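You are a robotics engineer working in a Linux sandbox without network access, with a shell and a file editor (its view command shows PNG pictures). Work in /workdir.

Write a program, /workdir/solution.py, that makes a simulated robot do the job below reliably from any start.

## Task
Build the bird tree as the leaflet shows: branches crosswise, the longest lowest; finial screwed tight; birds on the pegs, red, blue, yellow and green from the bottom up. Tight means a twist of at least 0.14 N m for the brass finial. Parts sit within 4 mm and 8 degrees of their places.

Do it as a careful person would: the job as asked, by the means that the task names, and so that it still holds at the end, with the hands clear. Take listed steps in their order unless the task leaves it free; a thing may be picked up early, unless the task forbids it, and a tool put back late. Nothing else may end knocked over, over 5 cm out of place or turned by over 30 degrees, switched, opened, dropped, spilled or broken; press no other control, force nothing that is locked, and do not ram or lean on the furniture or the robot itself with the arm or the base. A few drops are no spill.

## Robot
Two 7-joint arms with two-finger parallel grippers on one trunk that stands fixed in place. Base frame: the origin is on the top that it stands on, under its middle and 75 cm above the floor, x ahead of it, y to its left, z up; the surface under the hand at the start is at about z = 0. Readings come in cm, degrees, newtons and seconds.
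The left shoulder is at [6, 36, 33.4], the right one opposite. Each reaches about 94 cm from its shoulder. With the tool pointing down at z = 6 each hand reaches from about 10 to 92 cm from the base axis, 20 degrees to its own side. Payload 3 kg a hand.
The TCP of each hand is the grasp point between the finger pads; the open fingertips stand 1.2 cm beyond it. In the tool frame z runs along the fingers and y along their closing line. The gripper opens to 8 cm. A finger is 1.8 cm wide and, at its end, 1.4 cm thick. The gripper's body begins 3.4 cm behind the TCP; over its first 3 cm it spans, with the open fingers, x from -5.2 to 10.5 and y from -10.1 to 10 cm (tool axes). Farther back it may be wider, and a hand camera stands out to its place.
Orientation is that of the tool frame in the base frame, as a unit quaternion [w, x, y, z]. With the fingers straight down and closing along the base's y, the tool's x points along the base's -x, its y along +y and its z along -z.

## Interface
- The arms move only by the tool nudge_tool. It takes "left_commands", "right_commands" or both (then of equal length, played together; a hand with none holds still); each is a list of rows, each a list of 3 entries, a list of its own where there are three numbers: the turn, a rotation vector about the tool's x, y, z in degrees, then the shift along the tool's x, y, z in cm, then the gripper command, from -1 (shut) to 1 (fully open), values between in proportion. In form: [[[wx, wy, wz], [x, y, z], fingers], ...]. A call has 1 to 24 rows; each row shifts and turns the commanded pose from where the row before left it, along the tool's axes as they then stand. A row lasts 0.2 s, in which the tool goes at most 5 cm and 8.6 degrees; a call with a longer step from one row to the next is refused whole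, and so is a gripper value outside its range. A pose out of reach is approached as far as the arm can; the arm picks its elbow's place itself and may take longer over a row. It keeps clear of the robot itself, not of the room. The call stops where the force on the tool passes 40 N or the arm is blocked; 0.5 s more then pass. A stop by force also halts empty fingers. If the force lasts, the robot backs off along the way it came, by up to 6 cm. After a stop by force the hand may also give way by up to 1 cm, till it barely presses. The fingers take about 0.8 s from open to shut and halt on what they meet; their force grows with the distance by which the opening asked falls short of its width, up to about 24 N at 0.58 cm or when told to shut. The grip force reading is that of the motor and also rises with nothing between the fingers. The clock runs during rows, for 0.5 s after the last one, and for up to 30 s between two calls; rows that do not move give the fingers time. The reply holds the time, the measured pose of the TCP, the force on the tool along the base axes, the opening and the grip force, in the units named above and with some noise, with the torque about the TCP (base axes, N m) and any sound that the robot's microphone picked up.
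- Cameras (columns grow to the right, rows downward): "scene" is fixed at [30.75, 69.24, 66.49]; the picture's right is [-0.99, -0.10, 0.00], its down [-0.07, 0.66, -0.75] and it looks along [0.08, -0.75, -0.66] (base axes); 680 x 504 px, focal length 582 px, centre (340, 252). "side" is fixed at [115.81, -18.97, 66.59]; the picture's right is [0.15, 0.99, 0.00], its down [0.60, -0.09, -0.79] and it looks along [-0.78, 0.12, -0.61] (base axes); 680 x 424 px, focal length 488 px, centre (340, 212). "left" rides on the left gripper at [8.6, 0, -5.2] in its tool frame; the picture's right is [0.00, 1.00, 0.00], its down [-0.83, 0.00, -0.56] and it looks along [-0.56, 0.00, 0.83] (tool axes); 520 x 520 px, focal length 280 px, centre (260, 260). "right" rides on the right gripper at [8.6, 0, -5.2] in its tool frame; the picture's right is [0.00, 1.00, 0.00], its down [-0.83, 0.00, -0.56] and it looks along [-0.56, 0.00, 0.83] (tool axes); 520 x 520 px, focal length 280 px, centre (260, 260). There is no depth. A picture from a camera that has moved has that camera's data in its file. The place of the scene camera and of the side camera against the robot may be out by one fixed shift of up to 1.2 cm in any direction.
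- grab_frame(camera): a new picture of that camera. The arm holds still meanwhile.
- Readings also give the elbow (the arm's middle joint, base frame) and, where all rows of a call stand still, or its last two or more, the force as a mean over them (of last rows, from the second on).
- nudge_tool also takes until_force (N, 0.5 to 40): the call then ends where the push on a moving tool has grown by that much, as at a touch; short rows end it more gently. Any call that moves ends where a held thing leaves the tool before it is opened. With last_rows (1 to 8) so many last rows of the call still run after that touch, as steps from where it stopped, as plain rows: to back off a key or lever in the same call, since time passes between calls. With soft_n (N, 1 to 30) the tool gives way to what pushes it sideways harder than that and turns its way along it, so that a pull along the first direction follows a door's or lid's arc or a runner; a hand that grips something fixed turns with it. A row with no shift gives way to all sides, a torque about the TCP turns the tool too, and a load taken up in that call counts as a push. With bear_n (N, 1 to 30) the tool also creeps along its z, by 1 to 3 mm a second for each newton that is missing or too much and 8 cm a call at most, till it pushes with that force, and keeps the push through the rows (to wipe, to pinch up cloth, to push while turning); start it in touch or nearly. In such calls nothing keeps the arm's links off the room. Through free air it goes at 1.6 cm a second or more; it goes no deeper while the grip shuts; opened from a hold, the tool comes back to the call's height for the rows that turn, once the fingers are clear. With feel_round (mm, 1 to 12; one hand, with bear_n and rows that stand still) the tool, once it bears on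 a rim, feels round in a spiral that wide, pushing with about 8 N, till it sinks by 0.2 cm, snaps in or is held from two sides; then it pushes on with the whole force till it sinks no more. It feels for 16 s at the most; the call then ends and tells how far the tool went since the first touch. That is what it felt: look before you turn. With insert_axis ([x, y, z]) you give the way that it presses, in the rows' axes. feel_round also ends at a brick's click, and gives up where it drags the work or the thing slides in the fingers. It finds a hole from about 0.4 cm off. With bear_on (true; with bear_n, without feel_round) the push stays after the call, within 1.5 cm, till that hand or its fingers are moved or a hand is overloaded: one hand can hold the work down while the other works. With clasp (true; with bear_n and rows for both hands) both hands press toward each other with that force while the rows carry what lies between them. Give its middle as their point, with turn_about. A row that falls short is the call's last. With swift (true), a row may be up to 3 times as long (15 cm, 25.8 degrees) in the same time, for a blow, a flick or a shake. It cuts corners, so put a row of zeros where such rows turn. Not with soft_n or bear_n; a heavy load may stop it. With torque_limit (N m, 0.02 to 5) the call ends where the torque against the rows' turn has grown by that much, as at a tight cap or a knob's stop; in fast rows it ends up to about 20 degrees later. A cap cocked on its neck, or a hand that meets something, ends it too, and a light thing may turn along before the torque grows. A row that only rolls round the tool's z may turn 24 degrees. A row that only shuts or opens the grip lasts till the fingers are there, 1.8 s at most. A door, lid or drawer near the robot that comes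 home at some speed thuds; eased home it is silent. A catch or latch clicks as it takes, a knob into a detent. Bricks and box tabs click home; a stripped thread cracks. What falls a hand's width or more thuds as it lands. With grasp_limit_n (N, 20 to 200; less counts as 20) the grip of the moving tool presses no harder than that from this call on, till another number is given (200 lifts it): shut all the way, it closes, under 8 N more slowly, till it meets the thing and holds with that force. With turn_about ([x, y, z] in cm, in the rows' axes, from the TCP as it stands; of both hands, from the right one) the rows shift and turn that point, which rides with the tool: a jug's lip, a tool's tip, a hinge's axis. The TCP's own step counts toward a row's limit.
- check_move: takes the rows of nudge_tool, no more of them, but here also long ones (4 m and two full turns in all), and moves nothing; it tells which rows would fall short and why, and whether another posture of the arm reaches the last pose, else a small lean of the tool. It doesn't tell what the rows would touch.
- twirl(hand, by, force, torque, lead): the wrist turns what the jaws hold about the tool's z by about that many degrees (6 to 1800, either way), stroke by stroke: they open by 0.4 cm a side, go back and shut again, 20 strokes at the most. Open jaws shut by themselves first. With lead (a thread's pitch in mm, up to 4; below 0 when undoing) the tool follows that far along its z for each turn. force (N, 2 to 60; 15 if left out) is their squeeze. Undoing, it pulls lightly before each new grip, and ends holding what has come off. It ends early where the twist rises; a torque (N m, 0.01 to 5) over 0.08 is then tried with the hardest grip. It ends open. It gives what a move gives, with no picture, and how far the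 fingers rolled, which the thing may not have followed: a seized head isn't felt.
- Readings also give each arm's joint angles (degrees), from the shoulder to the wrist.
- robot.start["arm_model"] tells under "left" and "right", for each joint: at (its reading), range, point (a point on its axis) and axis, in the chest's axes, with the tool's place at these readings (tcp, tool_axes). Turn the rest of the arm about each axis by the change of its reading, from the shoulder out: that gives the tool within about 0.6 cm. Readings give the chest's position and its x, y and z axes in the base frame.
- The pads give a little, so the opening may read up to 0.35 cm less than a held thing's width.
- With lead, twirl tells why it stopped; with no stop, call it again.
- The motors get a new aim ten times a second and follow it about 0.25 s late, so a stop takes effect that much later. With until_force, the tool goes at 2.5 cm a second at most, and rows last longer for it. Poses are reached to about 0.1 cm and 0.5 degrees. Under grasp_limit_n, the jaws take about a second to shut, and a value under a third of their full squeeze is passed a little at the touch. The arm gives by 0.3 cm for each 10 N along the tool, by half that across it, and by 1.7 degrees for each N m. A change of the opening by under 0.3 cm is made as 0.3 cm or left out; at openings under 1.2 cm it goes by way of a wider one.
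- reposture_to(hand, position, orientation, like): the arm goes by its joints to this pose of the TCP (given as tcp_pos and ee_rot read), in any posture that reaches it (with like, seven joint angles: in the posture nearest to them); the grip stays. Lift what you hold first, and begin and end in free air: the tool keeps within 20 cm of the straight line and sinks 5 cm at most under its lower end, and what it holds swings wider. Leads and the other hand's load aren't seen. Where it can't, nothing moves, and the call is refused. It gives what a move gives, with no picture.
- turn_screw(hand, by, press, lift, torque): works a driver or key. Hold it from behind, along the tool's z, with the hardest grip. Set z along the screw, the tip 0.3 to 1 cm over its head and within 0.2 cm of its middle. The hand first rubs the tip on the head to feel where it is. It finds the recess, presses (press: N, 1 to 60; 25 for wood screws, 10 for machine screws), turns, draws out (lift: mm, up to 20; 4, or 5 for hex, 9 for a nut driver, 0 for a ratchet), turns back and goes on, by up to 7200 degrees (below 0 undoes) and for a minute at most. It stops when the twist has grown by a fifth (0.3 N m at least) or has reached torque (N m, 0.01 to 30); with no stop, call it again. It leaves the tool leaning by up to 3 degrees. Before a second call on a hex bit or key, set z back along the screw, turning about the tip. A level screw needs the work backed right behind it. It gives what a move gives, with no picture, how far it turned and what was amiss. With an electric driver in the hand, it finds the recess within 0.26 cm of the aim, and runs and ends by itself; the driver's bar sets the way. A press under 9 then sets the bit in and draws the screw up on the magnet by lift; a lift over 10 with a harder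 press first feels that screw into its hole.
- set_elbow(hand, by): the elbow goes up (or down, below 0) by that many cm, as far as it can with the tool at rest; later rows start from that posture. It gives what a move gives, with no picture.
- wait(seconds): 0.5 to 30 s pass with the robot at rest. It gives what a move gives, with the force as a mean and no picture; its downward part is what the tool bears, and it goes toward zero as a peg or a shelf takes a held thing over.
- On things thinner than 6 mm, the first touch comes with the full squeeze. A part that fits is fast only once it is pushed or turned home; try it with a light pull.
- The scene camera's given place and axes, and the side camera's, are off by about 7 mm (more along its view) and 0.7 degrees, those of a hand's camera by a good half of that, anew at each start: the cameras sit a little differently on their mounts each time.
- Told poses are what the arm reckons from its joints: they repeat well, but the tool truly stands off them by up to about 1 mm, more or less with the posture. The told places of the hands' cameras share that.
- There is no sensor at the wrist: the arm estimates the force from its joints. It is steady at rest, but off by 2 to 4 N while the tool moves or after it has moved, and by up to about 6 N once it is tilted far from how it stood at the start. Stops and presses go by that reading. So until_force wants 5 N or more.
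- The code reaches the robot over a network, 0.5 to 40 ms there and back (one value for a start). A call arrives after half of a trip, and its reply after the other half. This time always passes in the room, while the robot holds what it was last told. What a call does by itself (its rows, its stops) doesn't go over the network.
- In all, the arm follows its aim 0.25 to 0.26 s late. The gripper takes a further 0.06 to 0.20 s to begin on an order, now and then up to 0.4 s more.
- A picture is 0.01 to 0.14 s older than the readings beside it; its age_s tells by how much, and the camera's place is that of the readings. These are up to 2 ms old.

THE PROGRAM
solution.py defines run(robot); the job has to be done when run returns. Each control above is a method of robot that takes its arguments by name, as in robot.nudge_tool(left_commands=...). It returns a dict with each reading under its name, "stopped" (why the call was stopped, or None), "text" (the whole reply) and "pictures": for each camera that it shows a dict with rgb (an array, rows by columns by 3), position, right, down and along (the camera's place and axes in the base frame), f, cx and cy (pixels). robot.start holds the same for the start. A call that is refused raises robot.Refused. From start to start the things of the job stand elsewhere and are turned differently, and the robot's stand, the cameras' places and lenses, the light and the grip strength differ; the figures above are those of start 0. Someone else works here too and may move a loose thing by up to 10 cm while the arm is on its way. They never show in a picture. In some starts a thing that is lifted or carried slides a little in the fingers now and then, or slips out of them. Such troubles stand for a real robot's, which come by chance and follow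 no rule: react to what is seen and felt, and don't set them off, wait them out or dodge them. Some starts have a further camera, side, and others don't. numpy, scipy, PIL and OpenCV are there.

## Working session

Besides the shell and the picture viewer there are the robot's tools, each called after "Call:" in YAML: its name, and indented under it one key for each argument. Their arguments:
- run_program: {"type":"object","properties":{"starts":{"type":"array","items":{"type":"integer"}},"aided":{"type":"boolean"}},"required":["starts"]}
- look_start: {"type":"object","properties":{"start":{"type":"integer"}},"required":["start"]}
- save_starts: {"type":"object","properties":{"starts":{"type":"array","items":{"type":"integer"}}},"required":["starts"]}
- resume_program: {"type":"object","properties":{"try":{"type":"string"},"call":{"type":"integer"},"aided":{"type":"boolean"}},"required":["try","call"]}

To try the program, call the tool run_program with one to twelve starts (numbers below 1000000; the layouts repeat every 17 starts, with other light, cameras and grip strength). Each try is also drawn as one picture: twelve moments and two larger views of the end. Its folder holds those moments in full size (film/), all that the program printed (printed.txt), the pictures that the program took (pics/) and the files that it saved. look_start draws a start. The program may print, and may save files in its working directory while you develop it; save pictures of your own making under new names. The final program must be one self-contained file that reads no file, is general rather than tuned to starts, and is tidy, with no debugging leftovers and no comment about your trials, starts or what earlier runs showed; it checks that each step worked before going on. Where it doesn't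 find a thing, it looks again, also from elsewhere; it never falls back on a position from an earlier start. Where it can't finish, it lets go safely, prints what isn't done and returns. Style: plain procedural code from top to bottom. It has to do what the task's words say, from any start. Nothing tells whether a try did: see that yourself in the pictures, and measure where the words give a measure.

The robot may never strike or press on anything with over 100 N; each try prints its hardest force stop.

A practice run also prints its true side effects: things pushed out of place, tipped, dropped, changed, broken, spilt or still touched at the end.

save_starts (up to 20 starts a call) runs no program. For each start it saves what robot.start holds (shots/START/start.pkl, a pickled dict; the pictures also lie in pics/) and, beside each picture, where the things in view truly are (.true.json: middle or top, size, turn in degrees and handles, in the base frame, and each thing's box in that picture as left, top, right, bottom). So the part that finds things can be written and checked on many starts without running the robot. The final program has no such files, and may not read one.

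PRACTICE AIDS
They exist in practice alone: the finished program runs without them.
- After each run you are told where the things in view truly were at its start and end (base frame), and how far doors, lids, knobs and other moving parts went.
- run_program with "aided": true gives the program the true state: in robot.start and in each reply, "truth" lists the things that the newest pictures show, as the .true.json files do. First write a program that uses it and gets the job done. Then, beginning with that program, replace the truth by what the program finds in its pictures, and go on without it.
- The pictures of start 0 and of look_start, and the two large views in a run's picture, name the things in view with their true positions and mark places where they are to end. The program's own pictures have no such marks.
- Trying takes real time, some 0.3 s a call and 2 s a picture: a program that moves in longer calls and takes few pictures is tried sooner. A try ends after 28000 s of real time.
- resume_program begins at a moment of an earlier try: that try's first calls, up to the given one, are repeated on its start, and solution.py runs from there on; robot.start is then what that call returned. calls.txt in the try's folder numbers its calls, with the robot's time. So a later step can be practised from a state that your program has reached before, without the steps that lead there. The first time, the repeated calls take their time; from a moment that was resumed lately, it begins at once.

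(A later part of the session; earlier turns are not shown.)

```bash
cd /workdir; cat src/c_arm.py src/d_see.py
```

```text
# ---------------------------------------------------------------- the robot's body

CAMERA_MOUNT = shift(8.64, 0, -5.2) @ turn("y", -34.2) @ turn("z", 90)
EASY_POSTURE = np.array([0, 10, 0, 110, 0, 65, -45.0])
POSTURE_WEIGHTS = np.array([0.2, 0.2, 1.0, 0.1, 0.4, 0.2, 0.1])
ARM_RADII = np.array([7.5, 8.5, 7, 7, 4.5, 4.5, 6.5, 6, 6, 5.5, 5.5])


def tool_pose(hand):
    w, x, y, z = job.now[hand + "_ee_rot"]
    return shift(*job.now[hand + "_tcp_pos"]) @ spin(Rotation.from_quat([x, y, z, w]).as_rotvec(degrees=True))


def posture(hand):
    return np.array(job.now[hand + "_joint angles"], float)


def finger_boxes(opening):
    near = opening / 2
    return [block((-0.9, near, -1.2), (0.9, near + 1.4, 1.2), turn("z", side)) for side in (0, 180)] + \
           [block((-1.05, near + 0.4, -3.6), (1.05, near + 2.7, -1.2), turn("z", side)) for side in (0, 180)]


def hand_boxes(hand):
    """The gripper's body with its camera and the wrist's last link, in the tool frame."""
    return [block((-2.0, -10.2, -11.5), (2.0, 10.2, -3.4)),
            block((-5.2, -1.7, -8.2), (-2.0, 1.7, -4.4)),
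            block((-1.4, -1.4, -2.8), (1.4, 1.4, 0.1), CAMERA_MOUNT),
            block((0, -0.6, -0.6), (6.5, 0.6, 0.6), shift(2, 0, -9.7) @ turn("y", -26)),
            block((-3.2, -3.5, -10.5), (3.2, 3.5, -8.5)),
            block((-4.4, -4.4, -16), (4.4, 10, -10.4), turn("z", 0 if hand == "left" else 180))]


def finger_points(opening):
    return np.vstack([skin(box, 0.4) for box in finger_boxes(opening)])


def body_points(hand):
    return np.vstack([skin(box, 1.0 if k == 5 else 0.65) for k, box in enumerate(hand_boxes(hand))])


def arm_axes(hand, postures):
    """Points on the joint axes, their directions and the tool's pose, for many postures."""
    model = job.robot.start["arm_model"][hand]
    frame = np.tile(job.chest, (len(postures), 1, 1))
    points, axes = [], []
    for point, axis, change in zip(np.array(model["point"]), np.array(model["axis"]), (postures - model["at"]).T):
        points.append(frame[:, :3, :3] @ point + frame[:, :3, 3])
        axes.append(frame[:, :3, :3] @ axis)
        step = np.tile(np.eye(4), (len(postures), 1, 1))
        step[:, :3, :3] = Rotation.from_rotvec(np.outer(change, axis), degrees=True).as_matrix()
        step[:, :3, 3] = point - step[:, :3, :3] @ point
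        frame = frame @ step
    tool = shift(*model["tcp"])
    tool[:3, :3] = np.transpose(model["tool_axes"])
    return np.stack(points, 1), np.stack(axes, 1), frame @ tool


def arm_balls(hand, postures):
    """Centres of the balls that cover an arm from the upper arm to the wrist, and the tool's pose."""
    points, axes, tool = arm_axes(hand, postures)
    upper, elbow, wrist = points[:, 2], points[:, 3], points[:, 4]
    back = axes[:, 4] * np.sign(((elbow - wrist) * axes[:, 4]).sum(1, keepdims=True))
    strut, behind = wrist + 7.5 * axes[:, 5], tool[:, :3, 3] - 19.5 * tool[:, :3, 2]
    centres = [upper, elbow, wrist + 32 * back, wrist + 23 * back, strut + 16 * back, strut + 8 * back,
               strut, wrist, (wrist + behind) / 2, behind, behind - 5 * tool[:, :3, 2]]
    return np.stack(centres, 1), tool


def solve_arm(hand, goals, postures, relax=False):
    """Postures that reach the goals, from given ones on, and their ease: 1 is ample, below 0 is out of reach."""
    low, high = np.transpose(job.robot.start["arm_model"][hand]["range"])
    postures = np.array(postures, float)
    rounds = 45 if relax else 14
    for count in range(rounds):
        points, axes, tool = arm_axes(hand, postures)
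        twist = np.radians(np.einsum("nij,nj->ni", tool[:, :3, :3], rotation_between(tool, goals)))
        error = np.hstack([(goals[:, :3, 3] - tool[:, :3, 3]) / 30, twist])
        jacobian = np.concatenate([np.cross(axes, tool[:, None, :3, 3] - points) / 30, axes], 2)
        undo = jacobian @ inv(np.swapaxes(jacobian, 1, 2) @ jacobian + 0.003 * np.eye(6))
        step = np.degrees(np.einsum("nij,nj->ni", undo, error))
        if relax and count < rounds - 10:
            pull = 0.3 * POSTURE_WEIGHTS * (EASY_POSTURE - postures)
            pull += np.maximum(low + 28 - postures, 0) - np.maximum(postures - high + 28, 0)
            step += pull - np.einsum("nij,nkj,nk->ni", undo, jacobian, pull)
        postures += step * np.minimum(1, 25 / (np.abs(step).max(1, keepdims=True) + 1e-9))
        if relax:
            postures[:, 6] = (postures[:, 6] - EASY_POSTURE[6] + 180) % 360 - 180 + EASY_POSTURE[6]
        postures[:, :6] = np.clip(postures[:, :6], low[:6], high[:6])
    agility = np.linalg.svd(jacobian, compute_uv=False)[:, -1]
    leeway = np.minimum(postures - low, high - postures).min(1)
    return postures, np.where(norm(error, axis=1) < 0.004, np.minimum((agility - 0.08) / 0.08, (leeway - 2) / 10), -1)


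def best_postures(hand, goals, least_ease=0.5, steps=()):
    """For each goal an easy, free posture near the present one, and its cost (infinite if there is none).

    From that posture the tool can also make some steps along its own axes.
    """
    now = posture(hand)
    seeds = np.array([now, EASY_POSTURE, EASY_POSTURE + (0, 0, 0, 0, 80, 0, 0), EASY_POSTURE - (0, 0, 0, 0, 80, 0, 0)])
    repeated = np.repeat(goals, len(seeds), 0)
    postures, ease = solve_arm(hand, repeated, np.tile(seeds, (len(goals), 1)), relax=True)
    for step in steps:
        ease = np.minimum(ease, solve_arm(hand, repeated @ shift(*step), postures)[1])
    good = (ease > least_ease) & (arm_gap(hand, postures) > 1 + 2 * least_ease)
    cost = np.sqrt(((postures - EASY_POSTURE) ** 2) @ POSTURE_WEIGHTS) / 60 + np.abs(postures - now).max(1) / 200
    cost = np.where(good, cost + 3 * np.maximum(1 - ease, 0), np.inf).reshape(len(goals), -1)
    return postures.reshape(len(goals), -1, 7)[np.arange(len(goals)), cost.argmin(1)], cost.min(1)


# ---------------------------------------------------------------- what is in the way

def obstacles(hand, without=None):
    """All that a hand must keep clear of: first the ground, then the robot, the leaflet and the parts.

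    A hand that waits for its turn will find the other arm at rest.
    """
    other = HANDS[hand == "left"]
    centres, tool = arm_balls(other, (posture(other) if hand == job.moving else job.rest[other])[None])
    boxes = job.ground + job.fixed + job.unseen + job.leaflet
    boxes += [ball(centre, radius + 1) for centre, radius in zip(centres[0], ARM_RADII)]
    boxes += [(tool[0] @ frame, half, 1.0) for frame, half, _ in hand_boxes(other) + finger_boxes(8)]
    for part in job.parts:
        if part.pose is not None and part.hand is None and part is not without:
            boxes += part_boxes(part, part.pose)
    return boxes


def clustered(points):
    """Points in equally long groups that each lie close together, with the groups' centres and radii."""
    cell = np.unique(np.floor(points / 3.5), axis=0, return_inverse=True)[1].ravel()
    groups = [points[cell == k] for k in range(cell.max() + 1)]
    groups = np.array([np.resize(group[first:first + 24], (24, 3)) for group in groups for first in range(0, len(group), 24)])
    centres = (groups.min(1) + groups.max(1)) / 2
    return groups, centres, norm(groups - centres[:, None], axis=2).max(1)


def least_gap(poses, cloud, boxes):
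    """For each pose, the least distance from a clustered cloud that rides on it to some boxes, 3 at most."""
    groups, centres, radii = cloud
    least, placed, middle = np.full(len(poses), 3.0), apply(poses, centres), centres.mean(0)
    reach, middles = (norm(centres - middle, axis=1) + radii).max(), apply(poses, middle[None])[:, 0]
    for box in boxes:
        near = np.flatnonzero((gaps(middles, [box]) - reach < least) & (least > -0.3))
        if len(near):
            gap = gaps(placed[near], [box])
            least[near] = np.minimum(least[near], (gap + radii).min(1))
            pose, group = np.nonzero((gap - radii < least[near, None]) & (least[near, None] > -0.3))
            np.minimum.at(least, near[pose], gaps(apply(poses[near[pose]], groups[group]), [box]).min(1))
    return least


def arm_gap(hand, postures):
    return (gaps(arm_balls(hand, postures)[0], obstacles(hand)) - ARM_RADII).min(1)


def carried_cloud(hand):
    """The hand as it is, with what it holds, as points in the tool frame."""
    points = [job.body[hand][0].reshape(-1, 3), finger_points(job.now[hand + "_width"])]
    for part in job.parts:
        if part.hand == hand:
            points += [skin(box, 0.8) for box in part_boxes(part, part.in_hand)]
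    return clustered(np.unique(np.vstack(points), axis=0))


# ---------------------------------------------------------------- moving

def call(control, **arguments):
    reply = getattr(job.robot, control)(**arguments)
    job.now = {**job.now, **reply}
    return reply


def slide(hand, goal, pace=4.0, **options):
    """Moves the tool straight to a pose, by at most pace cm a row; tells why it stopped early, if so."""
    tool = job.aim[hand]
    way, twist = goal[:3, 3] - tool[:3, 3], rotation_between(tool, goal)
    count = int(max(1, np.ceil(norm(way) / pace), np.ceil(norm(twist) / 7)))
    rows = []
    for _ in range(count):
        rows.append([(twist / count).tolist(), (way @ tool[:3, :3] / count).tolist(), job.grip[hand]])
        tool = tool @ spin(twist / count)
    rows.append([[0, 0, 0], [0, 0, 0], job.grip[hand]])
    for first in range(0, count, 24):
        stopped = call("nudge_tool", **{hand + "_commands": rows[first:first + 24]}, **options)["stopped"]
        if stopped:
            job.aim[hand] = tool_pose(hand)
            return stopped
    job.aim[hand] = goal
    return None


def set_opening(hand, opening):
    job.grip[hand] = float(np.clip(opening / 4 - 1, -1, 1))
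    call("nudge_tool", **{hand + "_commands": [[[0, 0, 0], [0, 0, 0], job.grip[hand]]]})
    return job.now[hand + "_width"]


def leg_is_free(hand, start, end, cloud, boxes):
    """Whether the straight way between two postures is free; it may begin and end close to things."""
    tools = arm_axes(hand, np.linspace(start, end, 9))[2]
    length = norm(np.diff(apply(tools, cloud[1]), axis=0), axis=2).max(1).sum()
    count = int(length / 1.5) + 3
    centres, tools = arm_balls(hand, np.linspace(start, end, count))
    line = np.linspace(tools[0, :3, 3], tools[-1, :3, 3], count)
    if norm(tools[:, :3, 3] - line, axis=1).max() > 17 or tools[:, 2, 3].min() < line[:, 2].min() - 3.5:
        return False
    gap = np.minimum(least_gap(tools, cloud, boxes), (gaps(centres, boxes) - ARM_RADII).min(1))
    gone = np.linspace(0, length, count)
    wanted = np.minimum(gap[0] - 0.15 + 0.12 * gone, gap[-1] - 0.15 + 0.12 * gone[::-1])
    return (gap >= np.minimum(wanted, 1.8)).all()


def detours(hand, start):
    """Postures above, behind and beside a given one, through which a way may lead."""
    tool = arm_axes(hand, start[None])[2][0]
    home = job.chest[:3, 3] + job.robot.start["arm_model"][hand]["point"][0] - tool[:3, 3]
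    home *= (1, 1, 0) / norm(home[:2])
    offsets = [(0, 0, rise) - back * tool[:3, 2] + inward * home
               for rise, back, inward in [(5, 0, 0), (0, 7, 0), (11, 0, 0), (8, 8, 0), (18, 0, 0), (18, 0, 10),
                                          (26, 0, 5), (34, 0, 12), (22, 0, -10)]]
    offsets += [(job.site @ turn("z", angle))[:3, 0] * 7 + (0, 0, 1) for angle in range(0, 360, 45)]
    postures, ease = solve_arm(hand, np.array([moved(tool, offset) for offset in offsets]), [start] * len(offsets))
    return [start] + list(postures[ease > 0.2])


def find_way(hand, start, end):
    """The shortest free chain of postures between two, or None."""
    cloud, boxes = carried_cloud(hand), obstacles(hand)
    leaving, arriving = detours(hand, start), detours(hand, end)
    stops = np.array(leaving + arriving + [job.rest[hand], (leaving[-1] + arriving[-1]) / 2])
    last, extra = len(leaving), len(stops) - 2
    chains = [(0, a, *middle, last + b, last) for a, b, middle in
              product(range(len(leaving)), range(len(arriving)), [(), (extra,), (extra + 1,)])]
    blocked = np.minimum(least_gap(arm_axes(hand, stops)[2], cloud, boxes), arm_gap(hand, stops)) < 1
    chains = [list(dict.fromkeys(chain)) for chain in chains]
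    chains = [chain for chain in chains if not blocked[chain[1:-1]].any()]
    chains.sort(key=lambda chain: np.abs(np.diff(stops[chain], axis=0)).max(1).sum() + 10 * len(chain))
    free = {}
    for chain in chains:
        legs = list(zip(chain, chain[1:]))
        if all(free.get(leg, True) for leg in legs):
            for leg in legs:
                if leg not in free:
                    free[leg] = leg_is_free(hand, *stops[list(leg)], cloud, boxes)
                if not free[leg]:
                    break
            else:
                return stops[chain[1:]]
    return None


def travel(hand, goal, end):
    """Takes the arm through free air to a pose, which it reaches in a given posture."""
    job.moving = hand
    way = find_way(hand, posture(hand), end)
    if way is None:
        raise Setback("no free way for the %s arm" % hand)
    for stop, pose in zip(way, list(arm_axes(hand, way)[2][:-1]) + [goal]):
        x, y, z, w = Rotation.from_matrix(pose[:3, :3]).as_quat()
        try:
            stopped = call("reposture_to", hand=hand, position=pose[:3, 3].tolist(), orientation=[w, x, y, z],
                           like=stop.tolist())["stopped"]
        except job.robot.Refused as refusal:
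            raise Setback("a move was refused: %s" % refusal)
        job.aim[hand] = tool_pose(hand) if stopped else pose
        if stopped:
            raise Setback(stopped)


def go_to(hand, pose, steps):
    """Takes the tool to the first of some steps off a pose, in a posture from which it can slide to all of them."""
    park(HANDS[hand == "left"])
    job.tried, goal = (hand, pose), pose @ shift(*steps[0])
    end, cost = best_postures(hand, pose[None], 0, steps)
    if np.isinf(cost[0]):
        raise Setback("it is out of the %s arm's reach" % hand)
    travel(hand, goal, solve_arm(hand, goal[None], end)[0][0])


def rest_pose(hand):
    return shift(38, 42 if hand == "left" else -42, 44) @ pointing(0)


def park(hand):
    if np.abs(posture(hand) - job.rest[hand]).max() > 8:
        travel(hand, rest_pose(hand), job.rest[hand])


def wake_up(robot):
    vars(job).clear()
    job.robot, job.now = robot, dict(robot.start)
    job.chest = shift(*robot.start["chest position"])
    job.chest[:3, :3] = np.transpose(robot.start["chest axes"])
    job.aim = {hand: tool_pose(hand) for hand in HANDS}
    job.grip = {hand: job.now[hand + "_width"] / 4 - 1 for hand in HANDS}
    job.lens, job.cast = {hand: np.eye(4) for hand in HANDS}, {}
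    job.body = {hand: clustered(body_points(hand)) for hand in HANDS}
    job.rest = {hand: solve_arm(hand, rest_pose(hand)[None], [EASY_POSTURE], relax=True)[0][0] for hand in HANDS}
    job.ground = [block((-200, -200, -50), (200, 200, 0))]
    job.fixed = [block((-4, -4, -5), (4, 4, 120), rounding=3), block((-8, -8, -5), (8, 8, 12), rounding=5)]
    for side in (-36, 36):
        job.fixed += [block((-10, side - 9, -9), (14, side + 9, 30), rounding=8), ball((6, side, 33), 12)]
    job.parts, job.leaflet, job.unseen, job.failed, job.moving, job.tried = [], [], [], [], None, None


# ---------------------------------------------------------------- pictures

# Hue from and to, saturation from and to, least brightness.
COLOURS = {"red": (-12, 11, 0.5, 1, 35), "blue": (200, 228, 0.36, 1, 25), "yellow": (35, 60, 0.5, 1, 35),
           "green": (95, 145, 0.26, 1, 20), "finial": (34, 60, 0.33, 1, 25), "spacer": (22, 40, 0.16, 0.52, 62),
           "stem": (23, 37, 0.36, 0.7, 62), "branch": (-35, 24, 0.1, 0.62, 25)}


def as_view(camera, picture):
    """A picture with its camera's told pose; that of a hand's camera is corrected by job.lens."""
    told = shift(*picture["position"])
    left, _, right = np.linalg.svd(np.stack([picture["right"], picture["down"], picture["along"]], 1))
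    told[:3, :3] = left @ right
    rgb = cv2.GaussianBlur(np.asarray(picture["rgb"], np.float32), (0, 0), 0.7)
    view = SimpleNamespace(camera=camera, told=told, focal=picture["f"], rgb=rgb, kinds={},
                           centre=np.array([picture["cx"], picture["cy"]]) - 0.5, free=np.ones(rgb.shape[:2], bool))
    if camera in HANDS:
        view.tool = told @ inv(CAMERA_MOUNT)
        view.tool[:3, 3] = job.now[camera + "_tcp_pos"]
        view.told, view.opening = view.tool @ CAMERA_MOUNT, job.now[camera + "_width"]
        mask_gripper(view)
    return view


def look(camera):
    return as_view(camera, call("grab_frame", camera=camera)["pictures"][camera])


def eye_of(view):
    return view.told @ job.lens.get(view.camera, np.eye(4))


def project(view, points, eye=None):
    local = apply(inv(eye_of(view) if eye is None else eye), points)
    return local[..., :2] / np.maximum(local[..., 2:], 0.5) * view.focal + view.centre


def pick_pixels(image, pixels, outside=0):
    """The image's values at the nearest pixels."""
    column, row = np.moveaxis(np.rint(pixels).astype(int), -1, 0)
    inside = (column >= 0) & (column < image.shape[1]) & (row >= 0) & (row < image.shape[0])
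    values = image[np.where(inside, row, 0), np.where(inside, column, 0)]
    values[~inside] = outside
    return values


def paint_hull(mask, pixels):
    hull = cv2.convexHull(np.rint(np.clip(pixels, -3000, 3000) * 8).astype(np.int32))
    cv2.fillConvexPoly(mask, hull, 1, shift=3)


def mask_gripper(view):
    """Leaves out the pixels of a hand's picture that its own fingers and body cover."""
    mask = np.zeros(view.rgb.shape[:2], np.uint8)
    for box in finger_boxes(view.opening + 0.1) + [block((-2, -10, -5), (2, 10, -3.5))]:
        paint_hull(mask, project(view, apply(view.tool, skin(box, 30))))
    view.free = cv2.dilate(mask, np.ones((7, 7), np.uint8)) == 0


def floor_grid(xs, ys, z):
    return np.stack(np.broadcast_arrays(xs[:, None], ys[None, :], z), -1).astype(float)


def board_colour(view):
    """Where a picture has the board's greyish teal, judged against the picture's own whites."""
    rgb = cv2.GaussianBlur(view.rgb, (0, 0), 1.5) + 4
    light = rgb.mean(2)
    whites = rgb[(light > np.percentile(light, 75)) & (rgb.max(2) < 252)]
    red, green, blue = np.moveaxis(np.log(rgb / np.median(whites / whites[:, 1:2], 0)), -1, 0)
    return (red - green < -0.05) & (red - green > -0.3) & (np.abs(blue - green - 0.03) < 0.12)


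def locate_board(views):
    """The rough pose of the board's middle on the table, x away from the robot, and how well it matches."""
    xs, ys = np.arange(-10.0, 110), np.arange(-90.0, 90)
    grid = floor_grid(xs, ys, BOARD_TOP)
    teal = np.any([pick_pixels(board_colour(view) & view.free, project(view, grid)) for view in views], 0)
    offsets = floor_grid(np.arange(-50.0, 51), np.arange(-50.0, 51), 0)
    best = (-np.inf, None)
    for heading in np.arange(-90, 90, 1.5):
        x, y, _ = np.moveaxis(np.abs(apply(turn("z", -heading), offsets)), -1, 0)
        face = (x < BOARD_HALF[0] - 0.85) & (y < BOARD_HALF[1] - 0.85) & (np.maximum(x, y) > BASE_HALF + 1)
        weights = np.where(face, 1.0, -1.0 * ((x < BOARD_HALF[0] + 4) & (y < BOARD_HALF[1] + 4))) / face.sum()
        match = cv2.filter2D(teal.astype(np.float32), -1, weights.astype(np.float32), borderType=cv2.BORDER_CONSTANT)
        i, j = np.unravel_index(match.argmax(), match.shape)
        if match[i, j] > best[0]:
            away = np.cos(np.radians(heading - heading_of((xs[i], ys[j])))) > 0
            best = (match[i, j], shift(xs[i], ys[j]) @ turn("z", heading if away else heading + 180))
    return best[1], best[0]


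def balance_colours(hand, views):
    """Notes the colour cast of a hand's camera, as it shows on the board."""
    grid = apply(job.site, floor_grid(np.arange(-12.0, 12), np.arange(-42.0, 42), BOARD_TOP))
    colours = np.vstack([pick_pixels(view.rgb, project(view, grid))[pick_pixels(view.free, project(view, grid))]
                         for view in views]) + 1
    job.cast[hand] = (np.median(colours / colours[:, 1:2], 0) / (0.89, 1, 1.02)).astype(np.float32)


def kind_mask(view, kind):
    """Where a picture has the colour of a kind of part."""
    if not view.kinds:
        hue, strength, light = np.moveaxis(cv2.cvtColor(view.rgb / job.cast[view.camera], cv2.COLOR_RGB2HSV), -1, 0)
        hue = (hue + 60) % 360 - 60
        view.kinds = {name: (hue > first) & (hue < last) & (strength > weakest) & (strength < strongest) & (light > dark)
                      for name, (first, last, weakest, strongest, dark) in COLOURS.items()}
        holes = ndimage.label(~view.kinds["spacer"])[0]
        view.kinds["spacer"] |= np.bincount(holes.ravel())[holes] < 2500
    return view.kinds[kind]
```

```bash
cd /workdir; cat src/e_fit.py src/f_survey.py
```

```text
# ---------------------------------------------------------------- fitting a shape to pictures

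CHROMA = (2.0 * np.eye(3) - 0.45).astype(np.float32)


def box_planes(box):
    frame, half, rounding = box
    normals = np.vstack([frame[:3, :3].T, -frame[:3, :3].T])
    return np.column_stack([normals, -normals @ frame[:3, 3] - np.tile(half + 0.8 * rounding, 2)])


def crossing(points, eye, planes):
    """Whether the sight lines through some points meet a convex piece, and whether in front of them."""
    depth = points @ planes[:, :3].T + planes[:, 3]
    rate = (eye - points) @ planes[:, :3].T
    along = -depth / np.where(np.abs(rate) < 1e-9, 1e-9, rate)
    enter, leave = np.where(rate < 0, along, -np.inf).max(1), np.where(rate >= 0, along, np.inf).min(1)
    meets = (enter < leave) & (enter < 1)
    return meets, meets & (leave > 0.002)


def through_bore(shape, eye):
    """Which edge points an eye, in the shape's frame, sees through the other end of its bore."""
    point = shape.point
    along = (2 * (shape.middle[2] - point[:, 2]) / (eye[2] - point[:, 2] + 1e-9))[:, None]
    return norm((point + along * (eye - point))[:, :2], axis=1) < shape.bore - 0.08


def visible_edges(shape, view, seen, covers):
    """The shape's edge points that show when it has the pose seen in the camera's frame.

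    Gives them with their outward directions in the picture, the pixels of edge that each
    stands for, and whether each lies on the outline.
    """
    eye = inv(seen)[:3, 3]
    front, other_front = ((facing * (eye - shape.point)).sum(1) > 0 for facing in (shape.facing, shape.other_facing))
    far_rim = (shape.piece < 0) & ~front & through_bore(shape, eye)
    index = np.flatnonzero((front != other_front) | (shape.crease & front) | far_rim)
    point, outline = shape.point[index], (front != other_front)[index]
    pixel = project(view, point, inv(seen))
    run = project(view, point + 0.1 * shape.run[index], inv(seen)) - pixel
    normal = run[:, ::-1] * (1, -1) / (norm(run, axis=1, keepdims=True) + 1e-9)
    outward = shape.facing[index] + shape.other_facing[index]
    normal *= np.where(((project(view, point + 0.01 * outward, inv(seen)) - pixel) * normal).sum(1) < 0, -1, 1)[:, None]
    shows = (apply(seen, point)[:, 2] > 2) & pick_pixels(view.free, pixel)
    for piece, planes in enumerate(shape.planes):
        meets, hides = crossing(point, eye, planes)
        shows &= ~hides | (shape.piece[index] == piece) | far_rim[index]
        outline &= ~meets | (shape.piece[index] == piece)
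    for box in covers:
        shows &= ~crossing(apply(seen, point), np.zeros(3), box_planes(box))[1]
    weight = np.minimum(10 * norm(run, axis=1), 8) * shape.stress[index]
    return point[shows], normal[shows], weight[shows], outline[shows]


def edge_peaks(view, pixel, normal, outline, reach, kind):
    """Along each line, where the picture's four likeliest edges lie, and how likely each is."""
    offsets = np.arange(-reach - 3, reach + 3.1, 0.5)
    lines = (pixel[:, None] + offsets[:, None] * normal[:, None]).astype(np.float32)
    colour = cv2.remap(view.rgb, lines, None, cv2.INTER_CUBIC, borderMode=cv2.BORDER_REPLICATE)
    slope = norm((colour[:, 2:] - colour[:, :-2]) @ CHROMA, axis=2) / (colour.mean((1, 2))[:, None] + 30)
    before, peak, after = slope[:, 4:-6], slope[:, 5:-5], slope[:, 6:-4]
    score = peak ** 2 / (peak ** 2 + 0.06 ** 2) * ((peak > before) & (peak >= after))
    place = offsets[6:-6] + 0.25 * (before - after) / np.minimum(before - 2 * peak + after, -1e-6)
    if kind is not None:
        own = cv2.remap(kind_mask(view, kind).astype(np.float32), lines, None, cv2.INTER_LINEAR)
        inside, outside = (own[:, :-12] + own[:, 2:-10]) / 2, (own[:, 12:] + own[:, 10:-2]) / 2
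        score *= np.where(outline[:, None], (0.55 + 0.45 * inside) * (1 - 0.4 * outside), 1)
    best = np.argsort(-score, 1)[:, :4]
    return np.take_along_axis(place, best, 1), np.take_along_axis(score, best, 1)


def measure_edges(shape, placing, guess, views, kind, covers, reach):
    """For all edge points in all views: the edges found, their scores and weights, and how they move with the guess."""
    found = []
    for view in views:
        seen = placing(guess, view)
        point, normal, weight, outline = visible_edges(shape, view, seen, covers(view))
        if len(point) > 3:
            pixel = project(view, point, inv(seen))
            nudged = np.array([placing(guess + step, view) for step in 0.01 * np.eye(len(guess))])
            motion = ((project(view, point, inv(nudged)) - pixel) * normal).sum(2).T / 0.01
            span = np.clip(reach * np.percentile(norm(motion, axis=1), 80), 3, 40).round()
            found.append((*edge_peaks(view, pixel, normal, outline, span, kind), weight, motion))
    return [np.concatenate(column) for column in zip(*found)]


def search_edges(place, score, weight, motion, scale):
    """The change of the guess that brings the most edge points onto edges, by ever narrower random trials."""
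    random = np.random.default_rng(0)
    some = random.choice(len(weight), 250, p=weight / weight.sum())
    place, score, motion = (values[some].astype(np.float32) for values in (place, score, motion))
    mean, spread = np.zeros(motion.shape[1]), scale ** 2 * np.eye(motion.shape[1])
    for _ in range(6):
        trials = random.multivariate_normal(mean, spread, 400).astype(np.float32)
        trials[0] = mean
        offsets = trials @ motion.T
        width = np.maximum(0.35 * offsets.std(0), 0.9)[:, None]
        match = (score / (1 + ((offsets[..., None] - place) / width) ** 2)).max(2).mean(1)
        best = trials[np.argsort(0.002 * (trials ** 2).sum(1) - match)[:30]]
        mean, spread = best.mean(0), 1.3 * np.cov(best.T) + 1e-6 * np.eye(len(mean))
    return mean


def fit_edges(shape, placing, count, views, kind=None, covers=lambda view: ()):
    """Finds count numbers, each about 0 +- 1, for which placing(numbers, view) lays the shape on the picture's edges.

    Gives them, the share of the edges that match, and how many pixels of edge there were to match.
    """
    guess, quality, amount = np.zeros(count), 0.0, 0.0
    for reach, searching in ((2.5, True), (0.8, True), (0.2, False)):
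        found = measure_edges(shape, placing, guess, views, kind, covers, reach)
        if not found:
            return guess, 0.0, 0.0
        place, score, weight, motion = found
        change = search_edges(*found, reach / 2.5) if searching else np.zeros(count)
        for width in (2.0, 1.5, 1.0, 1.0, 0.8, 0.8):
            miss = place - (motion @ change)[:, None]
            match = score * np.exp(-0.5 * (miss / width) ** 2)
            miss, match = np.take_along_axis(miss, match.argmax(1)[:, None], 1)[:, 0], match.max(1)
            weighted = motion.T * (weight * match / 4)
            change += np.linalg.solve(weighted @ motion + np.eye(count), weighted @ miss - guess - change)
        guess, quality, amount = guess + change, weight @ match / weight.sum(), weight.sum()
    return guess, quality, amount


def nudge(numbers):
    return shift(*numbers[:3]) @ spin(numbers[3:])


def calibrate(hand, views):
    """Finds the base, and with it how the hand's camera really sits on its mount; tells how well they match."""
    shape, quality = base_shape(), 0.0
    for site_spread, lens_spread in (((1.2, 1.2, 0.1, 0, 0, 1.5), (0, 0, 0, 0, 0, 0)),
                                     ((0.3, 0.3, 0.1, 0.2, 0.2, 0.5), (0.4, 0.4, 0.5, 0.5, 0.5, 0.5)),
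                                     ((0.3, 0.3, 0.1, 0.2, 0.2, 0.5), (0.3, 0.3, 0.3, 0.4, 0.4, 0.4))):
        def placing(numbers, view):
            return inv(eye_of(view) @ nudge(numbers[6:] * lens_spread)) @ job.site @ nudge(numbers[:6] * site_spread)

        numbers, quality, _ = fit_edges(shape, placing, 12, views)
        job.lens[hand] = job.lens[hand] @ nudge(numbers[6:] * lens_spread)
        site = job.site @ nudge(numbers[:6] * site_spread)
        job.site = shift(*apply(site, np.array([[0, 0, BASE_TOP]]))[0, :2]) @ turn("z", heading_of(site[:, 0]))
    for view in views:
        mask_gripper(view)
    return quality


def covers_for(part, pose):
    """The things that may hide a part at a pose, as a function that gives them in a view's camera frame."""
    others = [other for other in job.parts if other is not part]
    size = norm(part.shape.corners - part.shape.middle, axis=1).max()
    known = {}

    def covers(view):
        if id(view) not in known:
            boxes = furniture(job.site)[:2] * (part.kind is not None) + job.leaflet
            for other in others:
                if other.hand == view.camera:
                    boxes += part_boxes(other, view.tool @ other.in_hand)
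                elif other.hand is None and other.pose is not None:
                    boxes += part_boxes(other, other.pose)
            sight, back = np.linspace(eye_of(view)[:3, 3], centre_of(part.shape, pose), 16), inv(eye_of(view))
            known[id(view)] = [(back @ box[0], box[1] - 0.06, box[2]) for box in boxes if gaps(sight, [box]).min() < size + 0.7]
        return known[id(view)]

    return covers


def centre_of(shape, pose):
    return apply(pose, shape.middle[None])[..., 0, :]


def swell(shape, amount):
    """Lets a shape seem a little larger or smaller than it is, so that blur is not taken for distance."""
    scale = 1 + amount * (0.003 if shape.outline[0] else 0.02)
    return shift(*shape.middle) @ np.diag([scale, scale, scale, 1]) @ shift(*-shape.middle)


def fit_pose(shape, pose, views, spread, kind, covers):
    """Fits a shape that may be off a pose by a spread along its own x, y, z and in turns about them, about its middle."""
    def posed(numbers):
        return pose @ shift(*shape.middle) @ nudge(numbers[:6] * spread) @ shift(*-shape.middle)

    def placing(numbers, view):
        return inv(eye_of(view)) @ posed(numbers) @ swell(shape, numbers[6])

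    numbers, quality, amount = fit_edges(shape, placing, 7, views, kind, covers)
    return posed(numbers), quality * min(1.0, amount / 120)


def edge_match(shape, pose, views, kind, covers):
    """The share of a shape's edges that lie near edges of the pictures, with no fitting."""
    matched, amount = 0.0, 1.0
    for view in views:
        seen = inv(eye_of(view)) @ pose
        point, normal, weight, outline = visible_edges(shape, view, seen, covers(view))
        if len(point):
            width = max(1.2, 0.12 * view.focal / norm(seen[:3, 3]))
            place, score = edge_peaks(view, project(view, point, inv(seen)), normal, outline, round(2 * width), kind)
            matched += weight @ (score * np.exp(-0.5 * (place / width) ** 2)).max(1)
            amount += weight.sum()
    return matched / amount

# ---------------------------------------------------------------- looking around

def view_poses(target, distance, headings, tilts):
    """Tool poses that show a point in the clear part of the hand's picture."""
    spot = CAMERA_MOUNT[:3, 3] + distance * turn("y", -20)[:3, 2]
    return np.array([shift(*target) @ pointing(heading, tilt) @ shift(*-spot) for heading in headings for tilt in tilts])


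def open_poses(hand, poses):
    """The postures for some poses and their costs, infinite where the hand has no room."""
    postures, cost = best_postures(hand, poses)
    cost[least_gap(poses, carried_cloud(hand), obstacles(hand)) < 2] = np.inf
    return postures, cost


def look_from(hand, poses, extra_cost=0):
    """A picture from the easiest of some poses, or None if none can be reached."""
    park(HANDS[hand == "left"])
    postures, cost = open_poses(hand, poses)
    cost += extra_cost
    for k in np.argsort(cost)[:4]:
        if np.isfinite(cost[k]):
            try:
                travel(hand, poses[k], postures[k])
                return look(hand)
            except Setback:
                continue
    return None


def views_of_base(hand):
    """Pictures of the base with the hand turned in as many different ways as come easily."""
    poses = view_poses(job.site[:3, 3] + (0, 0, BASE_TOP), 22, range(0, 360, 30), (-55, -20, 18))
    park(HANDS[hand == "left"])
    postures, cost = open_poses(hand, poses)
    chosen = [cost.argmin()]
    for _ in range(7):
        apart = np.min([norm(rotation_between(poses[k], poses), axis=1) for k in chosen], 0)
        chosen.append((apart - 20 * cost).argmax())
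    views = []
    while chosen:
        k = min(chosen, key=lambda k: np.abs(postures[k] - posture(hand)).max())
        chosen.remove(k)
        views.append(look_from(hand, poses[k:k + 1]))
    return [view for view in views if view is not None]


def handiest(point):
    """The hands in the order of how easily they get above a point."""
    return sorted(HANDS, key=lambda hand: abs(norm(point[:2] - (6, 36 if hand == "left" else -36)) - 50))


def views_of_table(spots, distance):
    """Pictures looking down on some points of the table."""
    views = []
    for spot in sorted(spots, key=lambda spot: handiest(spot)[0]):
        poses = view_poses(spot, distance, range(0, 360, 30), (-20, -32, -8))
        for hand in handiest(spot):
            view = look_from(hand, poses, np.tile((0, 0.5, 0.5), 12))
            if view is not None:
                views.append(view)
                break
    return views


def table_spots(xs, ys):
    return list(apply(job.site, floor_grid(np.array(xs), np.array(ys), 0).reshape(-1, 3)))


def find_base():
    """Finds the board, then the base on it, and calibrates the hands' cameras there; gives far and close pictures."""
    overview = [as_view(camera, picture) for camera, picture in job.robot.start["pictures"].items()]
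    for attempt in range(3):
        job.site, match = locate_board(overview)
        job.unseen = [block((-25, -50, -5), (25, 50, 5), job.site),
                      block((-10, -37, 0), (0, 23, 31), job.site @ shift(-14.5) @ turn("y", -30))] if match > 0.5 else []
        for hand in HANDS:
            park(hand)
        overview = [look(camera) for camera in job.robot.start["pictures"] if camera in HANDS or attempt or match <= 0.5]
        if match > 0.5 or attempt:
            close = {}
            for hand in HANDS:
                job.lens[hand], close[hand] = np.eye(4), views_of_base(hand)
                if calibrate(hand, close[hand]) < 0.5:
                    break
                balance_colours(hand, close[hand])
            else:
                return [view for view in overview if view.camera in HANDS], close["left"] + close["right"]
            overview += sum(close.values(), [])
    raise Setback("the base was not found")


def get_bearings():
    """Finds the base and the leaflet; gives pictures of the whole table."""
    overview, close = find_base()
    table = views_of_table(table_spots((-9, 11), (-36, -18, 0, 18, 36)), 28)
    for hand in HANDS:
        calibrate(hand, [view for view in close + table + overview if view.camera == hand])
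    locate_leaflet(table + overview)
    job.ground += furniture(job.site)
    job.base = SimpleNamespace(kind=None, shape=base_shape(), pose=job.site, seat=job.site)
    return table + close
```

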